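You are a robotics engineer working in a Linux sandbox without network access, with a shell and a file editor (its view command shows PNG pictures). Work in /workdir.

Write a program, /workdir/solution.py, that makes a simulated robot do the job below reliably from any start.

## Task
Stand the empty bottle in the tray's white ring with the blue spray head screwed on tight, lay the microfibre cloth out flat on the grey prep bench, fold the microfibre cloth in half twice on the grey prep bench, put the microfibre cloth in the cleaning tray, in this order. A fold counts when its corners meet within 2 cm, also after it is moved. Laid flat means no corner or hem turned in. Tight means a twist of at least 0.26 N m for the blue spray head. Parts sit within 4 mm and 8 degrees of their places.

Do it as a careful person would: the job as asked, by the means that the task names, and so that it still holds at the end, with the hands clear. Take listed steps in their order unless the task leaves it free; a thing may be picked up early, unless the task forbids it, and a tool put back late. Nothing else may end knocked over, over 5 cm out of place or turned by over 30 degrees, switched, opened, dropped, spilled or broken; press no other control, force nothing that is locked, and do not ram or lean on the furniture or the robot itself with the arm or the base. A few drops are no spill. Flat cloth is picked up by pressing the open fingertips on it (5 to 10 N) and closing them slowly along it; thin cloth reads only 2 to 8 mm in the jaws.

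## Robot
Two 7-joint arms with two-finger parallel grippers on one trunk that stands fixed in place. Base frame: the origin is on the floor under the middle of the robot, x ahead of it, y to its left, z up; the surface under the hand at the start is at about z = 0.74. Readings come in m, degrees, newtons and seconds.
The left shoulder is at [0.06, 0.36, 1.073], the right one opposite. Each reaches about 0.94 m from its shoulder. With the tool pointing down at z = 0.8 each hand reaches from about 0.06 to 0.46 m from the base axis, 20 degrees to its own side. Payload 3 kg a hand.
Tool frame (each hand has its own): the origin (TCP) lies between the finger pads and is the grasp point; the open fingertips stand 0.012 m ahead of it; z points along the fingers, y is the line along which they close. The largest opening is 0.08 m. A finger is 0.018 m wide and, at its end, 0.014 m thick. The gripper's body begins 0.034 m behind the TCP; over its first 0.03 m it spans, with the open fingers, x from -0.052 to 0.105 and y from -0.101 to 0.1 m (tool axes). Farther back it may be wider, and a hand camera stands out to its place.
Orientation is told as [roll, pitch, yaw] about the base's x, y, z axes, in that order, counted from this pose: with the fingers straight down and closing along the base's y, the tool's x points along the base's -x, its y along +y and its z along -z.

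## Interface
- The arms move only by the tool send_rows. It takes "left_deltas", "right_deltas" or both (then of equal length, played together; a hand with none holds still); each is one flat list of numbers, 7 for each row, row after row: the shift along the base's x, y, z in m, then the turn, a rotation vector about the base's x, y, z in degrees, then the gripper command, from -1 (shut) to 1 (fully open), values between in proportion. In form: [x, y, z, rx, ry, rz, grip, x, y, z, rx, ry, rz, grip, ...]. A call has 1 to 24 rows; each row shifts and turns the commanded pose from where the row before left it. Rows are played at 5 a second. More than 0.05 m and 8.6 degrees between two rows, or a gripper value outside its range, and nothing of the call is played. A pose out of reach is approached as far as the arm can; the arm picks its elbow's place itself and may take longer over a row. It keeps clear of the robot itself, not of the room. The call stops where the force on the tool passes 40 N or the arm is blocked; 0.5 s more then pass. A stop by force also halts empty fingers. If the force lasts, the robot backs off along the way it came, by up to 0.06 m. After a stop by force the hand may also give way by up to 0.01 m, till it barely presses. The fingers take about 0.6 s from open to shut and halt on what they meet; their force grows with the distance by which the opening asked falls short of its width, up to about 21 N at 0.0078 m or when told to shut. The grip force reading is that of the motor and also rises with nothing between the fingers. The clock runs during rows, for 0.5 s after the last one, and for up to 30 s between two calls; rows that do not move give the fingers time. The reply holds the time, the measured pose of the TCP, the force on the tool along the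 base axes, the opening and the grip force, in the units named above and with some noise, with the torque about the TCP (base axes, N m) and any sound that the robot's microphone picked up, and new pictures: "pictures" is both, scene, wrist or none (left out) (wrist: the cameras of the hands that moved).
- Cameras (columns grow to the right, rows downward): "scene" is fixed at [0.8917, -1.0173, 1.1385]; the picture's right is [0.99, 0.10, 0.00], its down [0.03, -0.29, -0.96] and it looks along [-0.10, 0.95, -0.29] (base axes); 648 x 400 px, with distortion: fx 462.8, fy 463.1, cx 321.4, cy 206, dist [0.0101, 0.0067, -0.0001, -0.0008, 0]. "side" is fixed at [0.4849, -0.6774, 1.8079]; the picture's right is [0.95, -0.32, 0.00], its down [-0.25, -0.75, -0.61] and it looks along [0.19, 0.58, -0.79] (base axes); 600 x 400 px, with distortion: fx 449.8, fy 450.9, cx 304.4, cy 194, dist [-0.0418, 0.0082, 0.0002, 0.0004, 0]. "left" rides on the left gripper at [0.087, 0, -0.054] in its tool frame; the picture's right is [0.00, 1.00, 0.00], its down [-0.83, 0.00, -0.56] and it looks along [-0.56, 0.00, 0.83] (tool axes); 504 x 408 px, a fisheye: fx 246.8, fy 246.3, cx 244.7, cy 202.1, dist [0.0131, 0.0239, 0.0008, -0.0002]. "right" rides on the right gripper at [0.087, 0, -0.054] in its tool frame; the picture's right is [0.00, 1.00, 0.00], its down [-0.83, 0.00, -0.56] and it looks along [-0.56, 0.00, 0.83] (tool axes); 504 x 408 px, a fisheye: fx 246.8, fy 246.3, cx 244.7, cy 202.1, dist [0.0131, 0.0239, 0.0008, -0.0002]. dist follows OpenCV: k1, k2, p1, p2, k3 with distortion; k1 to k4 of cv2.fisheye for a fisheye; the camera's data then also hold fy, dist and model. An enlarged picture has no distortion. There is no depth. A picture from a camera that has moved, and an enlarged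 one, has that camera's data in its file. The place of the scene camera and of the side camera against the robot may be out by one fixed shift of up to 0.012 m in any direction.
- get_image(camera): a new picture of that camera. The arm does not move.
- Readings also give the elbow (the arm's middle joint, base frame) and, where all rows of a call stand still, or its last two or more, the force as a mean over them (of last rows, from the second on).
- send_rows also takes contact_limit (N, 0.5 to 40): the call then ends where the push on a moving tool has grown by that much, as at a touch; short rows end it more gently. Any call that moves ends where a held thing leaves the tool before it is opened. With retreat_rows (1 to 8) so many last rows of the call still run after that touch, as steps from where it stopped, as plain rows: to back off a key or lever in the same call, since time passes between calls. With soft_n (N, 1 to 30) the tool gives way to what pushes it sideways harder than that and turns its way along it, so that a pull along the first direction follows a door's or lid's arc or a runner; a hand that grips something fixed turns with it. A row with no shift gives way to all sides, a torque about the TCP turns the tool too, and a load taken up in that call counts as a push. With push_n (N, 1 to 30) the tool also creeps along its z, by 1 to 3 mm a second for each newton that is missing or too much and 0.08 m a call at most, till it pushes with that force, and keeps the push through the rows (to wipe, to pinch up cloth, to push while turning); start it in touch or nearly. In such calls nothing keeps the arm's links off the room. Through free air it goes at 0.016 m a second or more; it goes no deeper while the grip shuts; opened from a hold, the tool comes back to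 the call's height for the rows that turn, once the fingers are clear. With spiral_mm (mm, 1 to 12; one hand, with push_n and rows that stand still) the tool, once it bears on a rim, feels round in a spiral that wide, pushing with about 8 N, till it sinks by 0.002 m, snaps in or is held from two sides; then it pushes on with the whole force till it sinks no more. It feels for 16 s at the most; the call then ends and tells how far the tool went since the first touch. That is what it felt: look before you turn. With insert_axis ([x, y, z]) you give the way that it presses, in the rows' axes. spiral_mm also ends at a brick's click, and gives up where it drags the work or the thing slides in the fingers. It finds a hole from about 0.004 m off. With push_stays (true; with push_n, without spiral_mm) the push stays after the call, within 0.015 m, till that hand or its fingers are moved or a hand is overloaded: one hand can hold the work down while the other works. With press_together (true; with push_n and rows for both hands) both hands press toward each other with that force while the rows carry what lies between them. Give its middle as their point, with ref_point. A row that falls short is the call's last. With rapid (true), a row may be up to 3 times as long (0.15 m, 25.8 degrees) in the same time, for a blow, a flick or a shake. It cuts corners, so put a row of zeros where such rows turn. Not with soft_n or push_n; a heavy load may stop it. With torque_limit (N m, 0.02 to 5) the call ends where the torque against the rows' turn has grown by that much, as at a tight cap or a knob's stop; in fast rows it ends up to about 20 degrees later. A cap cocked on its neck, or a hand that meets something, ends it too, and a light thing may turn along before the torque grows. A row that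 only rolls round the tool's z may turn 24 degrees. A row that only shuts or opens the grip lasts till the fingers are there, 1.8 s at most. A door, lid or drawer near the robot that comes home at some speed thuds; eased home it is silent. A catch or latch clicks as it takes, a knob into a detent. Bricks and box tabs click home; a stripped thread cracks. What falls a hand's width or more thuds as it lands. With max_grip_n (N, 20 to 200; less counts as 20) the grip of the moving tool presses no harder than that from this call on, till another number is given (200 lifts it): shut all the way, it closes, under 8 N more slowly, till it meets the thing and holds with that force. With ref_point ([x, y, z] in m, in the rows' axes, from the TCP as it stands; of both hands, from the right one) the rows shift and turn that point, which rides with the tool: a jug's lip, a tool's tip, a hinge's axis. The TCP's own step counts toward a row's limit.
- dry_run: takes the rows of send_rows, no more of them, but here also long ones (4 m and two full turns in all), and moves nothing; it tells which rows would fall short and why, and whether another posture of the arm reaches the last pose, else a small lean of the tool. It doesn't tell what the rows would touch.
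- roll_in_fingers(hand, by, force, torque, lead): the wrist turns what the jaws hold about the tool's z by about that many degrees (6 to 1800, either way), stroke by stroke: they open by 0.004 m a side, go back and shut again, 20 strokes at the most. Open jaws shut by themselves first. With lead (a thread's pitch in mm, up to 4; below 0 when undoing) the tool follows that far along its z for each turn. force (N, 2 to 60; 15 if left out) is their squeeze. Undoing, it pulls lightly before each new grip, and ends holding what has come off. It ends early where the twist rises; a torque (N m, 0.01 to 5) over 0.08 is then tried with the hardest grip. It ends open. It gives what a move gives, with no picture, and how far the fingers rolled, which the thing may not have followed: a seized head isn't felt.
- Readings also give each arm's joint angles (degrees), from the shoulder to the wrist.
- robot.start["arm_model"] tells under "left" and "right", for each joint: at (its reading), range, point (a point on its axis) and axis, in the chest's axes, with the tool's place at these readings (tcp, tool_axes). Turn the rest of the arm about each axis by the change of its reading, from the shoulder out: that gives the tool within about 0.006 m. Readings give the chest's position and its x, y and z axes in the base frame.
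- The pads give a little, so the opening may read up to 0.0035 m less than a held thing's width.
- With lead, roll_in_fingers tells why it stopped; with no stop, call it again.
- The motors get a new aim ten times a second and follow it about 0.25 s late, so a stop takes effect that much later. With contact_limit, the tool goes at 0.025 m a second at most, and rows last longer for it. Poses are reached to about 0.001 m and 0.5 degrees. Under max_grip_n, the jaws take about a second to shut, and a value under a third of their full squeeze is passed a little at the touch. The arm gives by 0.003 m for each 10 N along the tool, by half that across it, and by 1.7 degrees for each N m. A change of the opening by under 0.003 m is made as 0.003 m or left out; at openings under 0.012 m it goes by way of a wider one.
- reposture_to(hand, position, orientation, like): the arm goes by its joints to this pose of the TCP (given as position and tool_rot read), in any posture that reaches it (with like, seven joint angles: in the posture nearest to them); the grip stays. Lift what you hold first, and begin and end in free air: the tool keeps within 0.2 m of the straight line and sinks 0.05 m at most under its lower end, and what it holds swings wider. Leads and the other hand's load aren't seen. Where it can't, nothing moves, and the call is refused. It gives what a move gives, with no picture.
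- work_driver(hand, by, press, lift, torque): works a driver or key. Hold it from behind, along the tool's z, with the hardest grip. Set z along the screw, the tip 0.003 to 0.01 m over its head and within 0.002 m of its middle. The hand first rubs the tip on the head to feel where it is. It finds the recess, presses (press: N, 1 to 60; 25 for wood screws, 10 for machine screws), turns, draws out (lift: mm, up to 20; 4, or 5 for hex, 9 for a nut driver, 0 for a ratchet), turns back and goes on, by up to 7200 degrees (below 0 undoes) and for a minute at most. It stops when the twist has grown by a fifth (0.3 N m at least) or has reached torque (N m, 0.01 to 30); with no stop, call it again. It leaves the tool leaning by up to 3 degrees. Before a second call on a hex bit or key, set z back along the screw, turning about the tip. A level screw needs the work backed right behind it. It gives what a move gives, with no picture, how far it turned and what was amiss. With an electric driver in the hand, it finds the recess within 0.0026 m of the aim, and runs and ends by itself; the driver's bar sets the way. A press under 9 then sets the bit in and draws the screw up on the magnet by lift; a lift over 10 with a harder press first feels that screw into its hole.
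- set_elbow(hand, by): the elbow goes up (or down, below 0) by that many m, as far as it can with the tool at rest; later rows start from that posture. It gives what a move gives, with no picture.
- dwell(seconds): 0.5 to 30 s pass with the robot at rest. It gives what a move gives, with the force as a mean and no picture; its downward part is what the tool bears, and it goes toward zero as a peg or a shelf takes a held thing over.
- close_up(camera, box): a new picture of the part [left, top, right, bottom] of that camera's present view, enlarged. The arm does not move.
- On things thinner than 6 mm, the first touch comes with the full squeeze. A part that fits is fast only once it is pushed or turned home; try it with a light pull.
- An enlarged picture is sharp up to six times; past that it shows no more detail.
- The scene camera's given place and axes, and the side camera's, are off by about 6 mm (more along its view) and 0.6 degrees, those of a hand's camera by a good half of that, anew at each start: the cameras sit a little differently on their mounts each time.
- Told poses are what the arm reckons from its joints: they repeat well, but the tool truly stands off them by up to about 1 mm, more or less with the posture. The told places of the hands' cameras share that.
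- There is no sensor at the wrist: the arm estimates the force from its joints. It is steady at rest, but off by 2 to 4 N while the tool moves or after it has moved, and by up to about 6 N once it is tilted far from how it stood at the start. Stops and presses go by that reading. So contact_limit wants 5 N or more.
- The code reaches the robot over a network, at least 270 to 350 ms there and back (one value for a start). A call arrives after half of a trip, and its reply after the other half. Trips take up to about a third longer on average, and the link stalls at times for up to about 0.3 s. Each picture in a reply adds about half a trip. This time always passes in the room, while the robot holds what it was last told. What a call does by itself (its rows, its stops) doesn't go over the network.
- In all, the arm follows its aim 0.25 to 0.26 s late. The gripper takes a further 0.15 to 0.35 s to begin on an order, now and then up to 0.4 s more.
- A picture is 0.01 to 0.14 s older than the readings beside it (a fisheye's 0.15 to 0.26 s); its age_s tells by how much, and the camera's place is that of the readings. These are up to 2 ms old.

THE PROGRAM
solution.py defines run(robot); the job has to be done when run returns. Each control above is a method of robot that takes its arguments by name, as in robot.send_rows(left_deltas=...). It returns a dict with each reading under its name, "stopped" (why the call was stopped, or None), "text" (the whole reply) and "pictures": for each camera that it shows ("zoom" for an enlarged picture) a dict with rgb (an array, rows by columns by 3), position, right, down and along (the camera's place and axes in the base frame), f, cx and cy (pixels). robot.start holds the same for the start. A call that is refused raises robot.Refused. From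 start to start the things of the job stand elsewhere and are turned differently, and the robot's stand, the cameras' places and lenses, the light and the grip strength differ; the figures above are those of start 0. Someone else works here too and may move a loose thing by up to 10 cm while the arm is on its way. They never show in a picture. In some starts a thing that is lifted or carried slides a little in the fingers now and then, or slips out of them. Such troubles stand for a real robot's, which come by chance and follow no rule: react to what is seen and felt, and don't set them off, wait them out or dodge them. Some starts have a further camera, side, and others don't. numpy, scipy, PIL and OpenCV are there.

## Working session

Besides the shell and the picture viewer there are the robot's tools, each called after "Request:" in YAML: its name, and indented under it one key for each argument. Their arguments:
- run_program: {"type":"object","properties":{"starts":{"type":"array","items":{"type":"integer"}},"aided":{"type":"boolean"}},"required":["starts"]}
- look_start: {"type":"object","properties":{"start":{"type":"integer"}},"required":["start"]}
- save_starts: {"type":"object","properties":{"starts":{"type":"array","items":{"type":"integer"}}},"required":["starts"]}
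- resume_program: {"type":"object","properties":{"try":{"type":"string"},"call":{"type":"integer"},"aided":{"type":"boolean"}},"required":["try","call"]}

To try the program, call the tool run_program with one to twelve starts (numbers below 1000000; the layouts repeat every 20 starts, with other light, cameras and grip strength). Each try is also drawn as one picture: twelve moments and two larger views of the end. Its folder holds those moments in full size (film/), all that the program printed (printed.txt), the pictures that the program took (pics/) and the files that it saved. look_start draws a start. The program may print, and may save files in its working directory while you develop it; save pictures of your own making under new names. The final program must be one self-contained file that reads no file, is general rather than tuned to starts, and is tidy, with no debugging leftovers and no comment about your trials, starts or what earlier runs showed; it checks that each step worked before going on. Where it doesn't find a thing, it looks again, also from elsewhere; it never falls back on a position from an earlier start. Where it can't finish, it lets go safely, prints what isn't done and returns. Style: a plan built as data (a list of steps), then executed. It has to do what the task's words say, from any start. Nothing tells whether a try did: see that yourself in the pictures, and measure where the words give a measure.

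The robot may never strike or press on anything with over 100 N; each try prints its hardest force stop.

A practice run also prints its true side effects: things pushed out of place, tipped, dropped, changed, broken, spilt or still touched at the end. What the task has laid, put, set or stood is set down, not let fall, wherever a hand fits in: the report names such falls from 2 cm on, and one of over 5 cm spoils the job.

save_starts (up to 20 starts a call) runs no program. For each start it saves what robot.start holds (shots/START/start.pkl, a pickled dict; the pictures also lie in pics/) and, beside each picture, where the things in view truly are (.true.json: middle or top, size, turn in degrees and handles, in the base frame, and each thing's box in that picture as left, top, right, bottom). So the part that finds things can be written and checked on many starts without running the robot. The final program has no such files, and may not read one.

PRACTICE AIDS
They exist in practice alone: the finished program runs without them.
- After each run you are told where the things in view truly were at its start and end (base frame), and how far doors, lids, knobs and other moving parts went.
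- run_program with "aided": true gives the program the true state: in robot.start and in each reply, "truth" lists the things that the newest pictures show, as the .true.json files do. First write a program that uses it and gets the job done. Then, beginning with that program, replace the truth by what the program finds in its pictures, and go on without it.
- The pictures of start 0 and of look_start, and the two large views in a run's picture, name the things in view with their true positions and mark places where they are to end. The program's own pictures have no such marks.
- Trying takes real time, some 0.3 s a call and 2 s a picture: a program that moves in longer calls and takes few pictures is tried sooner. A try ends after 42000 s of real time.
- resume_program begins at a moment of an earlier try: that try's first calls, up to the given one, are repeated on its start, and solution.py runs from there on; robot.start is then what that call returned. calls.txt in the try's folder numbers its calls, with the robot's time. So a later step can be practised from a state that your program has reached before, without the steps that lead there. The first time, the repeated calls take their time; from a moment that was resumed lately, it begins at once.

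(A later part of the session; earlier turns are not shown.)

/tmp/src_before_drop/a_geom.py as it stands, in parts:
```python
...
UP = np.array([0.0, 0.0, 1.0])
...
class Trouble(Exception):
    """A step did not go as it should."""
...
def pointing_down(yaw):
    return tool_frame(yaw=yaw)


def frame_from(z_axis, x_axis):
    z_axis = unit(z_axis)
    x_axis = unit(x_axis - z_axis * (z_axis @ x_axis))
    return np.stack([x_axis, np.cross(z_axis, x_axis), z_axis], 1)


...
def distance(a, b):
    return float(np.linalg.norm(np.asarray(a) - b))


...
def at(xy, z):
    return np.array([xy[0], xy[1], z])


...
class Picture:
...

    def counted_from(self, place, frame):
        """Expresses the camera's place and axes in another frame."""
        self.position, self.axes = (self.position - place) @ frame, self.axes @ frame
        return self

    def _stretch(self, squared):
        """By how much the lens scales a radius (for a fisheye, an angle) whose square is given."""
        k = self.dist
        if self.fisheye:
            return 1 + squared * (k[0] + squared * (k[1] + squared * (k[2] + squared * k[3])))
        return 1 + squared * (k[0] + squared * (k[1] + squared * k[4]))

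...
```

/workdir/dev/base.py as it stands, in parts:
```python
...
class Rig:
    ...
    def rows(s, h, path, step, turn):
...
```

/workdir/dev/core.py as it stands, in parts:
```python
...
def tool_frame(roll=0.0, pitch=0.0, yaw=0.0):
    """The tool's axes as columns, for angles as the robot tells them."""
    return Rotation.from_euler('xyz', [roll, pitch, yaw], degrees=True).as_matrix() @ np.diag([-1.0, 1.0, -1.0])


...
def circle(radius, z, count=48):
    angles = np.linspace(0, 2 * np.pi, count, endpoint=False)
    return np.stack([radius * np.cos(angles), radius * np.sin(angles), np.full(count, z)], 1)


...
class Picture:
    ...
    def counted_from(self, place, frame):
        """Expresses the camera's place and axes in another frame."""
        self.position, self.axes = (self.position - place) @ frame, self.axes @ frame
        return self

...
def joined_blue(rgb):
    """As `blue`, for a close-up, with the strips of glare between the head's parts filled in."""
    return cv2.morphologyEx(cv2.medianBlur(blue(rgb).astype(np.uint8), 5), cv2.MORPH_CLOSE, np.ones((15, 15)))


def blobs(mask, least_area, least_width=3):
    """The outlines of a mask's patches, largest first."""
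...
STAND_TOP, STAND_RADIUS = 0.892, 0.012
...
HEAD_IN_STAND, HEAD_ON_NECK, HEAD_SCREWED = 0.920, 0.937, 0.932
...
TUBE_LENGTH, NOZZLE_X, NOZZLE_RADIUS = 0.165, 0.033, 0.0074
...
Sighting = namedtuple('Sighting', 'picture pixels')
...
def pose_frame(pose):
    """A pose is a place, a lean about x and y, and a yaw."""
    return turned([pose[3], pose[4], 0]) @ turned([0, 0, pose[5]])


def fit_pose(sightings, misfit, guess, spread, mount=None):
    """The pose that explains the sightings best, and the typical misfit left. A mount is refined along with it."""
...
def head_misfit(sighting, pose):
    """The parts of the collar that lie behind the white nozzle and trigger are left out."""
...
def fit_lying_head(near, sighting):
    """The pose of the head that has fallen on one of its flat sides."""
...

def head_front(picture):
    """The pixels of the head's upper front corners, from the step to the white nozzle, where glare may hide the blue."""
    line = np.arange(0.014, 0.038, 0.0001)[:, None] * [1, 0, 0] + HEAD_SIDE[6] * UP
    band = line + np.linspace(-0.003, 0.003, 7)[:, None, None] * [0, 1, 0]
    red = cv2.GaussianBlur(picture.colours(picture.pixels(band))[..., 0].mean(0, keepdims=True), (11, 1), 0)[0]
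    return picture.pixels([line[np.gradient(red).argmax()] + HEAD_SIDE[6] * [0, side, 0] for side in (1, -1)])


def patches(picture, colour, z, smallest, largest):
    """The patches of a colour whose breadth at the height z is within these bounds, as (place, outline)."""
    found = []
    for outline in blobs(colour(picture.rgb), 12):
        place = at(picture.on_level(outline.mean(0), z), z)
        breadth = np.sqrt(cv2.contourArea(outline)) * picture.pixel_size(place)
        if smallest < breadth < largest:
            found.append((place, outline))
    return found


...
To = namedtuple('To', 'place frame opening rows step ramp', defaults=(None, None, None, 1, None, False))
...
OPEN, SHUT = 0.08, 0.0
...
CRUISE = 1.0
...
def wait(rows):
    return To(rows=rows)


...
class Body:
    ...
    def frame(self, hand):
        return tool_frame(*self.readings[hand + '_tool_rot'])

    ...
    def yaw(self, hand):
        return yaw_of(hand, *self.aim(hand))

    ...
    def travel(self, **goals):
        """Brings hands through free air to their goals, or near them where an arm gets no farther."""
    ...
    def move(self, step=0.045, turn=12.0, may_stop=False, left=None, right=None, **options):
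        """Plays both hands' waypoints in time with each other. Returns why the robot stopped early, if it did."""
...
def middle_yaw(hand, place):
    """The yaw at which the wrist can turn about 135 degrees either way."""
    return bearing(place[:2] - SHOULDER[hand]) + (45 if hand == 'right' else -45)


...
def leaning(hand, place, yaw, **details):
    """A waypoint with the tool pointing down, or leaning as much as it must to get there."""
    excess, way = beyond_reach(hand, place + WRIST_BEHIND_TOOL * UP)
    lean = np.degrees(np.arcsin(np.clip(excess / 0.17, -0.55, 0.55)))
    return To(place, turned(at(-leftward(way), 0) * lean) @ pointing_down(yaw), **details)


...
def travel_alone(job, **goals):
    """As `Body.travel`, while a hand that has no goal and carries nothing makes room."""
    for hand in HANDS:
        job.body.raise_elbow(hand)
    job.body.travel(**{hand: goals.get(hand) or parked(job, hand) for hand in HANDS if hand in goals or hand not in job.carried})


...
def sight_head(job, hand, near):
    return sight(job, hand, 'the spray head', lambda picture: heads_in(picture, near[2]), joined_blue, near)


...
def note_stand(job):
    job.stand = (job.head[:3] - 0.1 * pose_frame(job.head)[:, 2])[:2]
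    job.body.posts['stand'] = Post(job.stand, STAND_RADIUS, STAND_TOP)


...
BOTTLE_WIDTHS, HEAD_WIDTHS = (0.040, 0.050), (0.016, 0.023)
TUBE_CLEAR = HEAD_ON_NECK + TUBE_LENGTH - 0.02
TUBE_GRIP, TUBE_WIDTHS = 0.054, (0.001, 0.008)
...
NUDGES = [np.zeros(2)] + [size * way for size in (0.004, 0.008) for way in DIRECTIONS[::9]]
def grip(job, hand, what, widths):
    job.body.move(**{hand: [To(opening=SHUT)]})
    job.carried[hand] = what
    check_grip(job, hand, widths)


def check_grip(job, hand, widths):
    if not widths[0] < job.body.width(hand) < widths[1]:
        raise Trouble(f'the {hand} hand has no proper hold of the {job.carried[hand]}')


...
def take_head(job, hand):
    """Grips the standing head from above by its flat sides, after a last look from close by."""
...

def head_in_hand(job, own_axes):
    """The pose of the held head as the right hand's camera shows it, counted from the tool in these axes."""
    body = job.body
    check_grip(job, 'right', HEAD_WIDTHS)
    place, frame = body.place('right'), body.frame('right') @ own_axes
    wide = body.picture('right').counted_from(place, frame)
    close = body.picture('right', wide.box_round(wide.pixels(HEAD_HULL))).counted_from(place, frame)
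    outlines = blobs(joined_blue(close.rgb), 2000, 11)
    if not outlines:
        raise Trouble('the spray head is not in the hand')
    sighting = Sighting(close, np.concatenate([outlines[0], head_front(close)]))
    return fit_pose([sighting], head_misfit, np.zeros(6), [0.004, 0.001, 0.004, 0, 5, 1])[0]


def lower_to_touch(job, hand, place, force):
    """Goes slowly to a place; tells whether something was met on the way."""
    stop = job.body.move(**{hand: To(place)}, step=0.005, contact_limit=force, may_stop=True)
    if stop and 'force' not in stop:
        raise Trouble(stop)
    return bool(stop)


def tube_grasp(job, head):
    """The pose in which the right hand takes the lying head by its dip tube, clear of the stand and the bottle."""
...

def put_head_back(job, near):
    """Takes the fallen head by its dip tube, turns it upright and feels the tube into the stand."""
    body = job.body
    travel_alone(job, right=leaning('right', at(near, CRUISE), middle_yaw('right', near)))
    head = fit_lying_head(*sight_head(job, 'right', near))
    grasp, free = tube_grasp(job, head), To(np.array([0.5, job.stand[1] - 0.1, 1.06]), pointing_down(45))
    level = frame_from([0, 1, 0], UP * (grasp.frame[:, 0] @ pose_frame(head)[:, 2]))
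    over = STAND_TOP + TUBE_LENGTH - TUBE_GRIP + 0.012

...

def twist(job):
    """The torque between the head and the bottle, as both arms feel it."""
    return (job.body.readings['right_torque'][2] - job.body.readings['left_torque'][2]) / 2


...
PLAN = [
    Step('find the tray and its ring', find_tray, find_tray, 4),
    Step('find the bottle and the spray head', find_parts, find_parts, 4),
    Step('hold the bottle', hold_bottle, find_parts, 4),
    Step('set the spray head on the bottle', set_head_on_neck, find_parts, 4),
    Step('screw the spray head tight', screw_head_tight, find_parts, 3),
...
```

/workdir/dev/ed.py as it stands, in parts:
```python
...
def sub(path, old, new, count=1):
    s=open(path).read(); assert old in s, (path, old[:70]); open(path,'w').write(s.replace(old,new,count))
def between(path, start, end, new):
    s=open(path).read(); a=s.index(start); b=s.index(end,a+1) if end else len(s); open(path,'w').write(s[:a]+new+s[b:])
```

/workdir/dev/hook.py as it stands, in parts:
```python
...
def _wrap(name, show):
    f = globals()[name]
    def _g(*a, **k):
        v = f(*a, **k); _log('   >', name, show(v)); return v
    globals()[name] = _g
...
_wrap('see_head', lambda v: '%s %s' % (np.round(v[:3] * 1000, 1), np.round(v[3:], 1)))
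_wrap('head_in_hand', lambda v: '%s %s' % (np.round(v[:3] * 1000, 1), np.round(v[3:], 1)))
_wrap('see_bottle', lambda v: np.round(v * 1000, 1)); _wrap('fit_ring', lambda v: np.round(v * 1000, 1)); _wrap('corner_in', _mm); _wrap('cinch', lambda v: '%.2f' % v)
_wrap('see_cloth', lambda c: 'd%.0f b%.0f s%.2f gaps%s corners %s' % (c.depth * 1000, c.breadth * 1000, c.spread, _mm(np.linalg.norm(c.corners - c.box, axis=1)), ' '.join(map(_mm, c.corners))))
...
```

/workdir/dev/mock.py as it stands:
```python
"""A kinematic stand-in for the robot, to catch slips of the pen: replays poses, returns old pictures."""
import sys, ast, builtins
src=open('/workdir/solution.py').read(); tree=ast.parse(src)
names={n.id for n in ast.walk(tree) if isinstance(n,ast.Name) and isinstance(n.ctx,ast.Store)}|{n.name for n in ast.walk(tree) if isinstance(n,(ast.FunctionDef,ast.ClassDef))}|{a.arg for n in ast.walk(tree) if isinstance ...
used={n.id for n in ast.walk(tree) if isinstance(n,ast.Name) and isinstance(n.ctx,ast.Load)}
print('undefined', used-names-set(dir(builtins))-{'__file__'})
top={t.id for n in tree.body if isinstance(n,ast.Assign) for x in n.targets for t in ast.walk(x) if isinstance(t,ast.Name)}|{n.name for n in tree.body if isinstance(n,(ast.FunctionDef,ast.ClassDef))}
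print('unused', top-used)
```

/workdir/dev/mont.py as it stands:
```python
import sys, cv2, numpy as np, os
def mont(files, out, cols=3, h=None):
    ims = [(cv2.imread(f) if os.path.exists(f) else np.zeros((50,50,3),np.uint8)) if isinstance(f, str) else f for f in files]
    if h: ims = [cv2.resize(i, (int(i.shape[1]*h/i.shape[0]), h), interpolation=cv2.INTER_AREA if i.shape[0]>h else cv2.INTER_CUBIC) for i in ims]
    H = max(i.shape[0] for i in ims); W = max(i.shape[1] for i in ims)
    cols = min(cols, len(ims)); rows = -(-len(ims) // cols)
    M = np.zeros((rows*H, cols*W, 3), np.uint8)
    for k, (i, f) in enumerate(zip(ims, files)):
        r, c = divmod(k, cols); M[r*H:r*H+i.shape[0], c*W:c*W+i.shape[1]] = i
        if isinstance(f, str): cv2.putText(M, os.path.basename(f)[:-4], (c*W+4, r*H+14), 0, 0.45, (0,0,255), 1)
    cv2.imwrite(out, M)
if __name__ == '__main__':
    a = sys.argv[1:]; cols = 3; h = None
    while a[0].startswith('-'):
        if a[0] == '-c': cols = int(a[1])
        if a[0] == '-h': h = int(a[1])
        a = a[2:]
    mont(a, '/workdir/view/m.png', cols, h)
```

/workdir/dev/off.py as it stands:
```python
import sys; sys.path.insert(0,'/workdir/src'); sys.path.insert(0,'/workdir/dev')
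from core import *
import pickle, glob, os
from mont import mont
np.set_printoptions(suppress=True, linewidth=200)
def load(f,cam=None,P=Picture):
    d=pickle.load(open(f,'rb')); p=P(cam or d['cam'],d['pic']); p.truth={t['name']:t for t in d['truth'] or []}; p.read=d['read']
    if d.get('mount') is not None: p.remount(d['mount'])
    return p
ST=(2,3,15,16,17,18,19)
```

```bash
cd /workdir && cat > /tmp/hh2.py <<'E'
import sys; sys.path.insert(0,'/workdir/dev')
from off import *
res=[]
for d in sorted(glob.glob('/workdir/runs/0*_start*')):
    g=sorted(glob.glob(d+'/*head_in_hand.pkl'))
    if len(g)<4 or '024' in d: continue
    S=[]
    for j in (1,3):
        c=load(g[j]); r=c.read; place=np.array(r['right_position']); F=tool_frame(*r['right_tool_rot'])
        if j==1:
            sgn=np.sign(((np.array(c.truth['new spray trigger']['centre'])-place)@F)[0]); own=np.diag([sgn,-sgn,-1.])
        c.counted_from(place,F@own)
        o=blobs(joined_blue(c.rgb),2000,11)[0]
        S.append(Sighting(c,np.concatenate([o,head_front(c)])))
    sp=[0.004,0.001,0.004,0,5,1]
    a=fit_pose([S[0]],head_misfit,np.zeros(6),sp)[0]; b=fit_pose([S[1]],head_misfit,np.zeros(6),sp)[0]
    c2,lo=fit_pose([S[1]],head_misfit,a,[0,0.001,0.004,0,5,1])
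    m0=head_misfit(S[0],a)
    c3,lo3=fit_pose([S[1]],lambda s,p: head_misfit(s,p)-m0,a,[0,0.001,0.004,0,5,1])
    c4,lo4=fit_pose([S[1]],lambda s,p: head_misfit(s,p)-m0,a,[0.004,0.001,0.004,0,5,1])
    dd=np.abs(head_misfit(S[1],a)-m0)*1000
    f=lambda v:'%5.1f %5.1f %5.1f'%((v-a)[0]*1e3,(v-a)[2]*1e3,(v-a)[4])
    res.append([(v-a)[[0,2,4]]*[1e3,1e3,1] for v in (b,c2,c3,c4)])
    if np.abs(np.array(res[-1])[:,2]).max()>2.5: print(d[-12:],int(sgn),'|',f(b),'|',f(c2),'|',f(c3),'|',f(c4),'| diff med %.2f p80 %.2f max %.2f'%(np.median(dd),np.percentile(dd,80),dd.max()))
res=np.array(res); print(len(res)); print(res.std(0).round(2)); print(np.abs(res).max(0).round(2))
for v in ([0,0,0.003,0,0,0],[0,0,0,0,3,0],[0.003,0,0,0,0,0]):
    print(v,(1000*(head_misfit(S[1],a+v)-head_misfit(S[1],a))).round(1))
E
python /tmp/hh2.py
```

```text
/026_start19 -1 |  -1.0   1.1  -0.1 |   0.0   1.6   2.4 |   0.0   1.6   2.5 |  -1.2   0.8  -0.7 | diff med 0.33 p80 0.74 max 1.02
s/026_start2 -1 |  -0.0   0.2   2.5 |   0.0   0.2   2.6 |   0.0   0.5   2.9 |  -0.1   0.4   2.6 | diff med 0.71 p80 0.85 max 1.22
030_start124 -1 |  -1.1   0.5   0.3 |   0.0   0.9   2.9 |   0.0   1.0   3.0 |  -1.2   0.3  -0.0 | diff med 0.25 p80 0.58 max 0.79
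031_start133 -1 |  -1.3  -0.1  -0.3 |   0.0  -0.0   2.0 |   0.0   0.7   2.7 |  -1.2  -0.0  -0.2 | diff med 0.43 p80 0.72 max 1.00
031_start135 -1 |   4.4  -3.3   3.8 |   0.0  -3.7  -4.4 |   0.0  -5.3  -6.2 |   5.0  -3.9   4.2 | diff med 0.16 p80 3.77 max 5.11
031_start136 -1 |   0.0   0.5   1.1 |   0.0   0.5   1.1 |   0.0   0.5   1.0 |   0.8   1.0   3.2 | diff med 0.19 p80 0.31 max 1.01
031_start141 -1 |  -1.8   2.1   0.0 |   0.0   2.0   3.1 |   0.0   3.6   4.9 |  -1.8   2.7   0.9 | diff med 0.62 p80 2.17 max 2.93
033_start157 -1 |  -0.4   1.0   1.7 |   0.0   1.2   2.6 |   0.0   1.5   3.0 |  -0.7   0.9   1.1 | diff med 0.42 p80 0.66 max 0.94
033_start159 -1 |  -0.9   0.3   0.2 |   0.0   0.8   2.5 |   0.0   0.8   2.4 |  -1.0   0.2  -0.1 | diff med 0.36 p80 0.51 max 0.81
033_start161 -1 |  -1.2  -0.8   0.8 |   0.0  -0.5   3.4 |   0.0   0.1   4.1 |  -1.9  -0.7  -0.4 | diff med 1.30 p80 1.71 max 1.86
033_start165 -1 |   4.2  -2.8   4.8 |   0.0  -3.4  -3.1 |   0.0  -4.7  -4.7 |   4.7  -3.4   5.0 | diff med 0.60 p80 3.55 max 4.94
033_start167 -1 |   1.1  -0.2  -0.8 |   0.0  -0.4  -3.0 |   0.0  -0.9  -3.6 |   1.2  -0.3  -0.6 | diff med 0.51 p80 0.98 max 1.28
034_start168 -1 |   0.0   0.4   2.3 |   0.0   0.4   2.3 |   0.0   0.6   2.5 |  -0.4   0.3   1.3 | diff med 0.52 p80 0.60 max 1.28
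034_start171 -1 |   3.5  -2.4   3.1 |   0.0  -3.5  -4.2 |   0.0  -4.8  -5.9 |   5.2  -2.1   7.2 | diff med 0.20 p80 3.29 max 4.80
034_start175 -1 |   3.3  -3.0   4.2 |   0.0  -3.8  -2.7 |   0.0  -4.4  -3.4 |   3.5  -3.1   4.4 | diff med 0.78 p80 3.86 max 5.25
034_start177 -1 |  -0.1   0.8   1.4 |   0.0   0.9   1.8 |   0.0   0.8   1.6 |   0.5   1.1   3.0 | diff med 0.31 p80 0.59 max 1.91
046_start182 -1 |   3.4  -3.0   4.2 |   0.0  -3.7  -2.6 |   0.0  -4.9  -3.9 |   3.7  -3.7   3.9 | diff med 0.66 p80 4.03 max 5.64
046_start187 -1 |  -0.5   0.7   1.5 |   0.0   0.7   2.4 |   0.0   1.0   2.7 |  -0.5   0.7   1.4 | diff med 0.26 p80 0.51 max 0.71
046_start188 -1 |   4.2  -3.2   3.9 |   0.0  -3.8  -4.0 |   0.0  -5.1  -5.5 |   4.8  -3.7   4.5 | diff med 0.21 p80 3.73 max 5.13
046_start189 -1 |  -1.5   1.7  -0.6 |   0.0   1.7   2.1 |   0.0   2.7   3.3 |  -1.4   1.9  -0.1 | diff med 0.25 p80 1.93 max 2.56
048_start194 1 |  -2.9  -2.1   6.8 |   0.0  -0.8   7.5 |   0.0   0.2  -1.4 |   0.2  -0.5   3.0 | diff med 2.27 p80 10.61 max 20.54
68
[[1.33 1.11 1.36]
 [0.   1.3  1.87]
 [0.   1.68 2.18]
 [1.48 1.19 1.53]]
[[4.45 3.3  6.8 ]
 [0.   3.81 7.48]
 [0.   5.33 6.19]
 [5.25 3.9  7.24]]
[0, 0, 0.003, 0, 0, 0] [ 0.3  0.9  1.6  2.2  2.7  3.2  3.6  3.8  3.9  4.   4.   3.8  3.6  3.2  2.8  2.2  1.6  1.   0.3 -0.1 -0.4 -0.7 -1.  -1.2 -1.4 -1.6 -1.7 -1.8 -1.7 -1.6 -1.5 -1.3 -1.  -0.7 -0.4 -0.1]
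[0, 0, 0, 0, 3, 0] [ 0.1 -0.4 -0.6 -0.8 -1.  -1.1 -1.2 -1.3 -1.4 -1.4 -1.4 -1.3 -1.2 -1.1 -1.  -0.8 -0.6 -0.4  0.1  0.4  0.6  0.8  0.9  1.   1.1  1.1  1.2  1.2  1.2  1.1  1.1  1.   0.9  0.8  0.6  0.4]
[0.003, 0, 0, 0, 0, 0] [-0.2  0.1  0.4  0.7  0.9  1.1  1.3  1.4  1.5  1.6  1.5  1.4  1.3  1.1  0.9  0.7  0.4  0.1 -0.2 -0.6 -0.9 -1.3 -1.6 -1.8 -2.1 -2.2 -2.3 -2.4 -2.3 -2.2 -2.1 -1.8 -1.6 -1.2 -0.9 -0.5]
```

```bash
cd /workdir && cat > /tmp/hh3.py <<'E'
import sys; sys.path.insert(0,'/workdir/dev')
from off import *
ims=[]
for d in ('046_start182','046_start188','031_start135','046_start189'):
    g=sorted(glob.glob('/workdir/runs/'+d+'/*head_in_hand.pkl'))
    for j in (1,3,2):
        c=load(g[j]); im=np.clip(c.rgb,0,255).astype(np.uint8)[:,:,::-1].copy()
        if j!=2:
            r=c.read; place=np.array(r['right_position']); F=tool_frame(*r['right_tool_rot']); c.counted_from(place,F@np.diag([-1,1,-1.]))
            o=blobs(joined_blue(c.rgb),2000,11)[0]
            cv2.polylines(im,[o.astype(np.int32)],True,(0,0,255),1)
            for p in head_front(c): cv2.circle(im,tuple(p.astype(int)),4,(0,255,0),1)
        ims.append(im)
mont(ims,'/workdir/view/m.png',6,330)
E
python /tmp/hh3.py
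```

```text
(no output)
```

View /workdir/view/m.png

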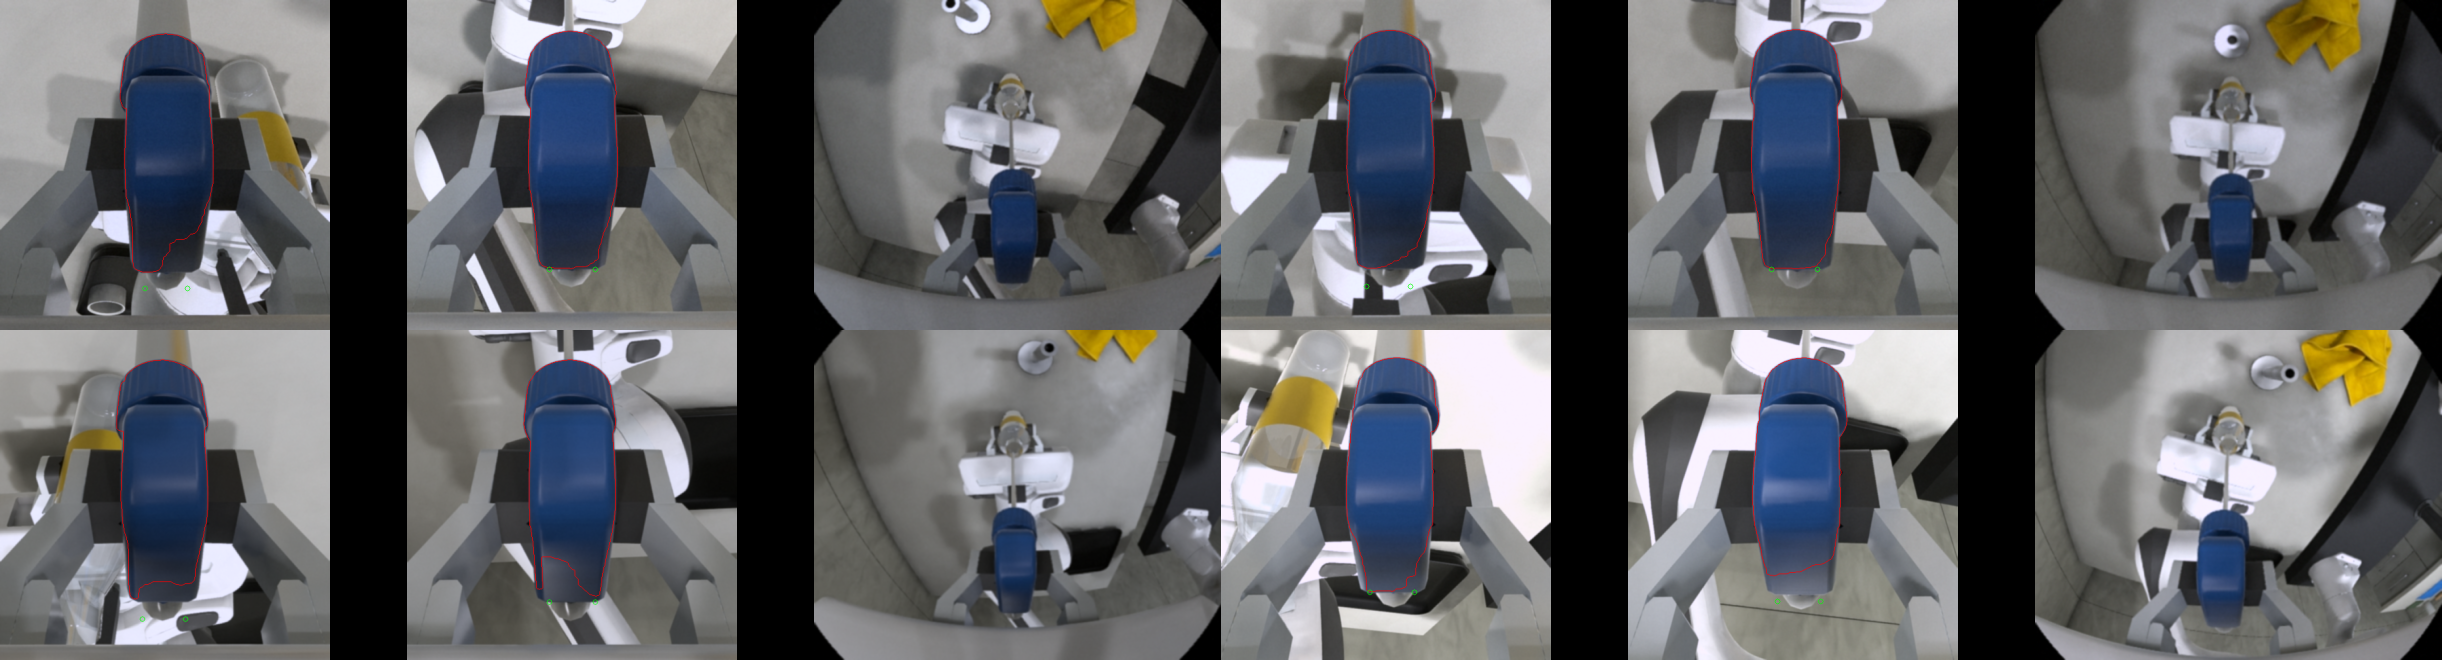

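```bash
cd /workdir && python - <<'E'
import glob,re
n=0
for f in sorted(glob.glob('runs/0[2-4]*_start*/log.txt')):
    L=open(f).read().split('\n'); rows=[]
    for l in L:
        m=re.match(r'(\d+) (\S+) L\((\S+) (\S+) (\S+)\) y(\S+) w(\S+) R.* b\((\S+) (\S+) (\S+)\) y(\S+) t(\S+) h',l)
        if m and 15<float(m[7])<30 and int(m[5])>925: rows.append((m[1],m[2],int(m[8])-int(m[3]),int(m[9])-int(m[4]),int(m[10])-int(m[5]),int(m[12])))
    if rows:
        n+=1
        if max(r[5] for r in rows)>1 or max(r[4] for r in rows)-min(r[4] for r in rows)>2: print(f,rows)
print(n)
E
grep -H 'no proper hold\|not in the hand\|left the tool\|slip' runs/0[2-4]*/printed.txt runs/0[2-4]*/log.txt | cut -c1-260 | head -30
```

```text
runs/026_start2/log.txt [('164', 'stand_in_ring', -7, 0, -103, 1), ('169', 'stand_in_ring', -3, -1, -103, 2), ('172', 'stand_in_ring/lower_to_touch', -4, -1, -103, 2)]
66
runs/022_start44/printed.txt:STOP ['stopped in row 6 (left hand): the held thing left the tool; the comman']
runs/024_start9/printed.txt:Could not set the spray head on the bottle: stopped in row 5 (right hand): the held thing left the tool; the commanded pose is now the measured one
runs/025_start2/printed.txt:Could not set the spray head on the bottle: stopped in row 6 (right hand): the held thing left the tool; the commanded pose is now the measured one
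runs/026_start8/printed.txt:Could not set the spray head on the bottle: stopped in row 5 (right hand): the held thing left the tool; the commanded pose is now the measured one
runs/030_start122/printed.txt:Could not lay: stopped in row 5 (right hand): the held thing left the tool; the commanded pose is now the measured one
runs/031_start133/printed.txt:Could not set the spray head on the bottle: stopped in row 5 (right hand): the held thing left the tool; the commanded pose is now the measured one
runs/031_start141/printed.txt:Could not lay the cloth out flat: stopped in row 4 (right hand): the held thing left the tool; the commanded pose is now the measured one
runs/033_start157/printed.txt:Could not lay the cloth out flat: stopped in row 11 (left hand): the held thing left the tool; the commanded pose is now the measured one
runs/033_start158/printed.txt:Could not set the spray head on the bottle: stopped in row 12 (right hand): the held thing left the tool; the commanded pose is now the measured one
runs/033_start161/printed.txt:Could not set the spray head on the bottle: stopped in row 6 (right hand): the held thing left the tool; the commanded pose is now the measured one
runs/033_start161/printed.txt:Could not lay the cloth out flat: stopped in row 3 (right hand): the held thing left the tool; the commanded pose is now the measured one
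runs/033_start162/printed.txt:Could not lay the cloth out flat: stopped in row 1 (left hand): the held thing left the tool; the commanded pose is now the measured one
runs/033_start167/printed.txt:Could not set the spray head on the bottle: stopped in row 4 (right hand): the held thing left the tool; the commanded pose is now the measured one
runs/046_start182/printed.txt:Could not lay the cloth out flat: stopped in row 3 (left hand): the held thing left the tool; the commanded pose is now the measured one
runs/046_start183/printed.txt:Could not screw the spray head tight: the right hand has no proper hold of the spray head
runs/046_start184/printed.txt:Could not set the spray head on the bottle: stopped in row 7 (right hand): the held thing left the tool; the commanded pose is now the measured one
runs/046_start188/printed.txt:Could not screw the spray head tight: the right hand has no proper hold of the spray head
runs/046_start188/printed.txt:Could not fold the cloth in half: stopped in row 1 (right hand): the held thing left the tool; the commanded pose is now the measured one
runs/046_start189/printed.txt:Could not lay the cloth out flat: stopped in row 3 (right hand): the held thing left the tool; the commanded pose is now the measured one
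runs/048_start194/printed.txt:Could not set the spray head on the bottle: the right hand has no proper hold of the spray head
runs/022_start44/log.txt:   !! 137.1 stopped in row 6 (left hand): the held thing left the tool; the commanded pose is now the measured one []
runs/024_start9/log.txt:111 set_head_on_neck L(560 -17 816) y90 w43.7 R(522 -126 992) y108 w0.0 T0.10/-0.27 b(560 -19 822) y-94 t0 h(520 -120 844) y-71 t0 stopped in row 5 (right hand): the held thing left the tool; the commanded pose is now the measured one
runs/024_start9/log.txt:!! Trouble('stopped in row 5 (right hand): the held thing left the tool; the commanded pose is now the measured one')
runs/025_start2/log.txt:74 set_head_on_neck L(641 84 815) y90 w43.7 R(740 -32 1030) y102 w0.0 T-0.35/0.14 b(641 84 822) y-54 t0 h(739 -24 856) y-76 t4 stopped in row 6 (right hand): the held thing left the tool; the commanded pose is now the measured one
runs/025_start2/log.txt:!! Trouble('stopped in row 6 (right hand): the held thing left the tool; the commanded pose is now the measured one')
runs/026_start8/log.txt:68 set_head_on_neck L(532 -14 816) y89 w43.8 R(542 -109 1014) y96 w0.0 T-0.01/-0.22 b(532 -16 822) y-99 t0 h(543 -102 844) y-81 t0 stopped in row 5 (right hand): the held thing left the tool; the commanded pose is now the measured one
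runs/026_start8/log.txt:!! Trouble('stopped in row 5 (right hand): the held thing left the tool; the commanded pose is now the measured one')
runs/030_start122/log.txt:303 open_out/lay_down L(341 332 1108) y-90 w3.2 R(340 102 1108) y90 w0.0 (333 409 89) (340 334 367) (349 129 338) (352 302 271) 0.16 top367 stopped in row 5 (right hand): the held thing left the tool; the commanded pose is now the mea
runs/030_start122/log.txt:!! Trouble('stopped in row 5 (right hand): the held thing left the tool; the commanded pose is now the measured one')
runs/030_start128/log.txt:775 pinch_cloth/close_on_cloth L(398 286 756) y-91 w7.3 R(390 61 757) y89 w10.6 (385 41 1) (674 39 4) (676 293 4) (375 298 2) 0.93 top23 stops so far: 2, the hardest at 52 N stopped in row 6 (left hand): the held thing left the tool; 
```

```bash
cd /workdir && grep -h 'set_head_on_neck/lower_to_touch' runs/03[0-4]*/log.txt runs/046*/log.txt runs/048_start200/log.txt | sed 's/.* R([0-9]* [-0-9]* \([0-9]*\)).* h([-0-9]* [-0-9]* \([0-9]*\)) y[-0-9]* t\([0-9]*\).*/\1:\2:\3/' | sort | uniq -c | tr '\n' ';'; echo; for s in 183 188; do echo == $s; grep -B9 -A3 -m1 '^!! Trouble(.the right hand has no proper' runs/046_start$s/log.txt | grep -v PIC | cut -c1-210; done
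```

```text
      1 936:861:0;      9 937:861:0;      1 944:868:0;      8 944:869:0;      1 944:869:4;     28 945:869:0;      1 945:869:1;      1 945:869:3;      2 945:869:4;      2 945:870:4;      4 946:869:0;
== 183
77 set_head_on_neck L(644 81 816) y89 w43.3 R(644 78 1082) y69 w19.0 T0.41/0.03 b(645 81 822) y-127 t1 h(645 84 1005) y-111 t0
85 set_head_on_neck/lower_to_touch L(644 81 816) y89 w43.3 R(644 78 946) y69 w19.0 T0.34/0.12 b(645 81 822) y-126 t1 h(645 84 869) y-111 t0 stopped in row 6 (right hand): the force on the tool changed by as muc
== screw the spray head tight
87 screw_head_tight/turn_head L(644 81 816) y92 w43.3 R(644 79 945) y-8 w19.0 T0.37/0.03 b(645 81 822) y-126 t1 h(649 79 869) y172 t1
95 screw_head_tight/grip_half_a_turn_back L(644 82 816) y89 w43.3 R(644 78 934) y171 w44.8 T0.34/0.15 b(645 81 822) y-126 t1 h(654 79 869) y170 t9
97 grip_half_a_turn_back/grip L(644 81 816) y89 w43.3 R(644 78 934) y171 w19.0 T0.34/0.15 b(645 81 822) y-126 t1 h(654 79 870) y172 t9
100 screw_head_tight/turn_head L(644 80 816) y92 w43.3 R(644 79 930) y-8 w19.0 T0.37/0.02 b(644 80 822) y-126 t1 h(634 79 865) y-9 t8
108 screw_head_tight/grip_half_a_turn_back L(644 81 816) y89 w44.5 R(644 77 928) y171 w44.8 T0.37/-0.06 b(645 80 825) y-127 t3 h(640 82 864) y-39 t3
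110 grip_half_a_turn_back/grip L(645 83 816) y88 w44.5 R(644 75 928) y171 w25.8 T0.57/-0.39 b(645 82 825) y-127 t3 h(640 83 865) y-35 t3
!! Trouble('the right hand has no proper hold of the spray head')
111 set_down/lower_to_touch L(644 84 813) y94 w44.5 R(644 76 925) y171 w25.5 T0.57/-0.26 b(645 83 823) y-126 t3 h(640 84 862) y-35 t3 stopped in row 3 (right hand): the force on the tool changed by as much as w
113 let_go L(645 84 813) y95 w44.5 R(644 76 925) y172 w50.5 T0.16/0.10 b(645 82 823) y-126 t3 h(640 84 862) y-35 t3
115 let_go L(645 84 813) y96 w44.8 R(643 77 976) y172 w50.5 T0.29/0.05 b(645 83 823) y-126 t3 h(640 84 862) y-35 t3
== 188
91 take_head/go L(532 -15 816) y90 w43.5 R(536 -22 993) y94 w79.9 T0.09/-0.14 b(532 -16 822) y-98 t0 h(530 -7 869) y-85 t9
   > see_head [535.6 -20.3 941.9] [ 0.   0.  93.6]
94 set_head_on_neck/take_head L(532 -15 816) y90 w43.5 R(535 -20 942) y93 w50.0 T0.10/-0.06 b(532 -16 822) y-98 t0 h(530 -7 869) y-85 t9
96 take_head/grip L(532 -15 816) y90 w43.5 R(535 -20 942) y93 w19.2 T0.09/-0.06 b(532 -16 822) y-98 t0 h(531 -7 869) y-86 t9
== screw the spray head tight
98 screw_head_tight/turn_head L(534 -15 816) y-257 w43.5 R(533 -20 945) y-9 w18.9 T-0.05/-0.19 b(534 -16 822) y-98 t1 h(545 -19 871) y170 t7
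106 screw_head_tight/grip_half_a_turn_back L(532 -15 816) y90 w43.5 R(534 -18 934) y170 w45.1 T0.04/-0.10 b(532 -16 822) y-98 t0 h(537 -20 861) y147 t0
108 grip_half_a_turn_back/grip L(532 -15 816) y90 w43.2 R(534 -18 935) y169 w25.1 T0.52/-0.63 b(532 -16 822) y-97 t0 h(538 -19 861) y151 t0
!! Trouble('the right hand has no proper hold of the spray head')
109 set_down/lower_to_touch L(533 -15 816) y92 w43.2 R(534 -18 935) y169 w24.3 T0.37/-0.59 b(533 -16 822) y-96 t0 h(538 -19 861) y152 t0 stopped in row 2 (right hand): the force on the tool changed by as much a
111 let_go L(532 -15 816) y91 w43.2 R(534 -18 935) y170 w50.2 T-0.14/-0.20 b(533 -16 822) y-96 t0 h(538 -19 861) y152 t0
113 let_go L(532 -15 816) y91 w43.2 R(534 -18 985) y170 w50.2 T-0.12/-0.24 b(532 -16 822) y-96 t0 h(538 -19 861) y152 t0
```

```bash
cd /workdir && python - <<'E'
import glob,re
for f in sorted(glob.glob('runs/03[0-4]*_start*/log.txt')+glob.glob('runs/046*/log.txt')):
    L=open(f).read().split('\n'); out=[]
    for l in L:
        m=re.match(r'(\d+) (\S+) L.* R\((\S+) (\S+) (\S+)\) y(\S+) w(\S+) .* b\((\S+) (\S+) (\S+)\) y(\S+) t(\S+) h\((\S+) (\S+) (\S+)\) y(\S+) t(\S+)',l)
        if not m: continue
        if m[2]=='set_head_on_neck/lower_to_touch': out.append('seat %s y%s d(%d %d)'%(m[5],m[6],int(m[3])-int(m[8]),int(m[4])-int(m[9])))
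        if m[2].endswith('turn_head'): out.append('T%s'%(int(m[15])+76)+('!' if 'torque' in l else ''))
        if m[2].endswith('half_a_turn_back'): out.append('r%s/%s'%(int(m[15])+76,m[17]))
    print(f[5:17],' '.join(out))
E
```

```text
030_start120 seat 945 y101 d(0 -1) T945 r944/9 T939 r937/0 T935 r935/1 T933 r933/1 T932!
030_start121 
030_start122 seat 945 y102 d(1 -3) T945 r943/9 T939 r937/1 T935 r935/1 T933 r933/1 T932!
030_start123 seat 944 y70 d(-1 -1) T938 r937/0 T935 r935/1 T933 r933/1 T932!
030_start124 seat 945 y75 d(1 -2) T939 r937/1 T935 r935/0 T933 r933/0 T932!
030_start125 seat 945 y86 d(-1 -1) T937 r937/0 T935 r935/1 T933 r933/1 T932!
030_start126 seat 945 y58 d(-1 -1) T937 r937/1 T935 r935/0 T933 r933/0 T932!
030_start127 seat 945 y121 d(-2 -1) T945 r945/11 T941 r937/0 T935 r935/1 T934! T933 r933/1 T933!
030_start128 seat 944 y96 d(1 0) T937 r936/0 T934 r934/0 T932 r933/0 T932!
030_start129 
030_start130 seat 945 y106 d(2 0) T945 r943/10 T943 r943/9 T940 r938/2 T935 r936/1 T933 r933/1 T932!
030_start131 seat 945 y93 d(1 0) T945 r944/9 T935 r935/1 T933 r933/1 T933! T932!
031_start132 seat 945 y68 d(-1 0) T937 r937/0 T935 r935/0 T933 r933/0 T932!
031_start133 seat 944 y119 d(0 0) T940 r937/0 T935 r935/0 T933 r933/0 T932!
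031_start134 seat 945 y85 d(-1 -1) T937! T937 T937 r937/0 T934 r934/0 T933 r933/0 T932!
031_start135 seat 945 y85 d(1 -5) T946 r944/11 T944 r944/11 T940 r937/1 T936 r935/1 T933 r933/1 T932!
031_start136 seat 945 y108 d(1 -2) T937 r937/1 T935 r935/1 T933 r933/1 T932!
031_start137 seat 937 y70 d(0 -2) T936 r936/0 T934 r934/0 T932 r932/0 T932!
031_start138 seat 944 y98 d(-1 -1) T939 r937/1 T935 r935/0 T935! T933 r933/1 T932!
031_start139 seat 937 y58 d(1 -1) T936 r936/0 T934 r934/0 T934! T932 r932/0 T932!
031_start140 seat 944 y102 d(-2 1) T937 r937/0 T935 r935/0 T933 r933/0 T932!
031_start141 seat 945 y120 d(-1 0) T939 r937/0 T935 r935/1 T933 r933/1 T932!
031_start142 seat 945 y103 d(-2 -3) T945 r944/10 T946 r945/11 T945 r945/10 T945 r945/10 T947 r946/11 T940 r937/0 T935 r935/2 T934 r933/2 T933!
031_start143 seat 946 y70 d(0 1) T940 r937/0 T935 r935/0 T933 r933/0 T932!
032_start144 
032_start145 
032_start146 
032_start147 
032_start148 
032_start149 
032_start150 
032_start151 
032_start152 
032_start153 
032_start154 
032_start155 
033_start156 seat 945 y108 d(0 0) T937 r937/1 T935 r935/0 T933 r933/0 T932!
033_start157 seat 945 y71 d(0 -1) T937 r937/1 T935 r935/1 T933 r933/1 T932!
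033_start158 
033_start159 seat 944 y59 d(0 -1) T945 r944/9 T935 r935/1 T933 r933/1 T932!
033_start160 seat 945 y101 d(1 -3) T945 r944/10 T939 r937/1 T935 r935/1 T934 r933/2 T933!
033_start161 seat 945 y119 d(1 -2) T945 r944/9 T936 r936/1 T933 r934/1 T932!
033_start162 seat 945 y103 d(-1 2) T937 r937/0 T935 r935/0 T934! T933 r933/0 T932!
033_start163 seat 937 y69 d(0 0) T936 r936/0 T934 r934/0 T932!
033_start164 seat 946 y75 d(2 -3) T945 r944/11 T944 r944/11 T941 r938/0 T935 r936/0 T933 r933/1 T932!
033_start165 seat 945 y86 d(-1 -5) T941 r938/2 T936 r936/1 T934 r934/0 T933!
033_start166 seat 945 y58 d(1 -2) T945 r944/10 T939 r937/0 T935 r935/1 T933 r933/0 T932!
033_start167 seat 937 y121 d(0 0) T936 r936/0 T934 r934/0 T932!
034_start168 seat 945 y97 d(1 -1) T942 r937/0 T935 r935/0 T933 r933/1 T932!
034_start169 seat 945 y108 d(-1 1) T937 r937/1 T935 r935/1 T933 r933/1 T932!
034_start170 seat 945 y105 d(0 -3) T945 r944/9 T935 r935/1 T933 r933/0 T932!
034_start171 seat 945 y93 d(0 -4) T948 r944/11 T944 r943/9 T940 r937/0 T935 r935/1 T933 r933/1 T932!
034_start172 seat 946 y68 d(0 -1) T937 r937/0 T935 r935/0 T933 r933/1 T932!
034_start173 seat 937 y117 d(0 0) T936 r936/0 T934 r934/0 T932!
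034_start174 seat 944 y86 d(0 -3) T945 r944/10 T945 r943/9 T939 r937/1 T935 r935/1 T933 r933/1 T932!
034_start175 seat 945 y86 d(-2 -5) T945 r945/11 T945 r944/11 T937 r937/1 T935 r935/1 T933 r933/1 T932!
034_start176 seat 945 y108 d(1 -1) T940 r937/0 T935 r935/0 T933 r933/0 T932!
034_start177 seat 937 y71 d(-1 0) T936 r936/0 T934 r934/0 T932!
034_start178 seat 945 y97 d(0 0) T941 r937/0 T935 r935/0 T933 r933/0 T932!
034_start179 seat 945 y59 d(-1 -2) T942 r937/0 T935 r935/0 T933 r933/0 T933! T932!
046_start180 seat 937 y101 d(0 0) T936 r936/0 T934 r934/0 T932!
046_start181 seat 937 y120 d(-1 1) T936 r936/0 T934 r934/0 T932!
046_start182 seat 944 y103 d(1 -5) T945! T945 T938 r938/5 T935 r935/2 T933 r933/1 T932!
046_start183 seat 946 y69 d(-1 -3) T945 r945/9 T941 r940/3 T936 r936/0 T934 r934/1 T932!
046_start184 seat 945 y74 d(-2 -3) T945 r944/12
046_start185 seat 944 y86 d(0 0) T939 r937/0 T935 r935/0 T933 r933/0 T932!
046_start186 seat 937 y59 d(1 0) T936 r936/0 T934 r934/0 T932 r932/0 T932!
046_start187 seat 945 y122 d(0 -1) T936 r936/0 T934 r934/0 T932 r932/0 T932!
046_start188 seat 945 y97 d(2 -5) T947 r937/0 T935 r935/0 T933 r933/0 T932!
046_start189 seat 945 y108 d(1 0) T942 r937/0 T935 r935/0 T933 r933/0 T933! T932!
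046_start190 seat 945 y105 d(-1 1) T945 r945/9 T941 r937/0 T935 r935/0 T933 r933/0 T932!
046_start191 seat 936 y91 d(0 -1) T936 r936/0 T934 r934/0 T932!
```

```bash
cd /workdir && python - <<'E'
import sys; sys.path.insert(0,'dev')
from ed import *
between(B,'def head_front(picture):','def patches(','')
between(A,'    def counted_from(','    def _stretch(','')
between(D,'def head_in_hand(','def lower_to_touch(','')
between(D,'def put_head_back(','def twist(job):','''def feed_tube(job, mouth, over, down_to, widths):
    """From the height `over` the right hand feels the dip tube into an opening, and sinks until it meets something."""
    body = job.body
    for nudge in NUDGES:
        body.move(right=[To(at(body.place('right'), over)), To(at(mouth + nudge, over)), wait(1)], step=0.03)
        check_grip(job, 'right', widths)
        if not lower_to_touch(job, 'right', at(mouth + nudge, over - 0.035), 7):
            lower_to_touch(job, 'right', at(mouth, down_to), 7)
            return


def put_head_back(job, near):
    """Takes the fallen head by its dip tube, turns it upright and lets it down into its stand."""
    body = job.body
    travel_alone(job, right=leaning('right', at(near, CRUISE), middle_yaw('right', near)))
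    head = fit_lying_head(*sight_head(job, 'right', near))
    grasp, free = tube_grasp(job, head), To(np.array([0.5, job.stand[1] - 0.1, 1.06]), pointing_down(45))
    level = frame_from([0, 1, 0], UP * (grasp.frame[:, 0] @ pose_frame(head)[:, 2]))

    def go_down(opening):
        body.travel(right=To(grasp.place + 0.04 * UP, grasp.frame, opening))
        body.move(right=[grasp, wait(1)], step=0.01)

    go_down(0.024)
    grip(job, 'right', 'dip tube', TUBE_WIDTHS)
    body.travel(right=free)
    body.move(right=To(frame=level))
    feed_tube(job, job.stand, STAND_TOP + TUBE_LENGTH - TUBE_GRIP + 0.012, STAND_TOP + 0.012, TUBE_WIDTHS)
    del job.carried['right']
    place = body.place('right')
    if place[2] > STAND_TOP + 0.02:
        body.move(right=[To(at(place, free.place[2])), free])
        go_down(SHUT)
        raise Trouble('the dip tube does not go into the stand')
    body.move(right=[To(opening=0.016, rows=4), To(place - 0.1 * level[:, 2], step=0.01), To(free.place), free])


def seat_collar(job):
    """Where the collar rests on the neck's rim, feels round until it sinks. That also shows where the neck truly is."""
    body = job.body
    check_grip(job, 'right', HEAD_WIDTHS)
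    if body.place('right')[2] > HEAD_ON_NECK + 0.011:
        raise Trouble('the spray head does not come down on the neck')
    if body.place('right')[2] > HEAD_ON_NECK + 0.004:
        body.move(right=wait(2), push_n=8, spiral_mm=5, may_stop=True)
    if body.place('right')[2] > HEAD_ON_NECK + 0.004:
        body.move(right=To(at(job.bottle, body.place('right')[2] + 0.001), rows=2))
    else:
        job.bottle = body.place('right')[:2]


def set_head_on_neck(job):
    """Draws the head out of its stand and feeds its dip tube into the neck. If it is there already, sets it straight."""
    body = job.body
    take_head(job, 'right')
    upright = pointing_down(body.yaw('right'))
    if distance(job.head[:2], job.bottle) > 0.04:
        note_stand(job)
        body.move(step=0.03, right=[To(at(job.stand, job.head[2] + 0.02), upright, step=0.01),
                                    To(at(job.stand, TUBE_CLEAR)), To(at(job.bottle, TUBE_CLEAR))])
        feed_tube(job, job.bottle, TUBE_CLEAR, HEAD_ON_NECK - 0.012, HEAD_WIDTHS)
    elif np.linalg.norm(job.head[3:5]) > 3:
        body.move(right=[To(at(job.bottle, HEAD_ON_NECK + 0.014), upright, rows=6), wait(1)])
        lower_to_touch(job, 'right', at(job.bottle, HEAD_ON_NECK - 0.012), 7)
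    seat_collar(job)


''')
sub('/workdir/dev/hook.py',"""_wrap('head_in_hand', lambda v: '%s %s' % (np.round(v[:3] * 1000, 1), np.round(v[3:], 1)))\n""",'')
E
cat > dev/end_bottle.py <<'E'
class _End(BaseException): pass
def _stop(job): print('tight', job.body.readings['time']); raise _End
PLAN[5] = PLAN[5]._replace(do=_stop)
_run1 = run
def run(robot):
    try: _run1(robot)
    except _End: pass
E
python dev/build.py dev/hook.py dev/end_bottle.py && python dev/mock.py && grep -n "def frame_from" -A4 src/a_geom.py
```

```text
undefined set()
unused {'_S'}
42:def frame_from(z_axis, x_axis):
43-    z_axis = unit(z_axis)
44-    x_axis = unit(x_axis - z_axis * (z_axis @ x_axis))
45-    return np.stack([x_axis, np.cross(z_axis, x_axis), z_axis], 1)
46-
```

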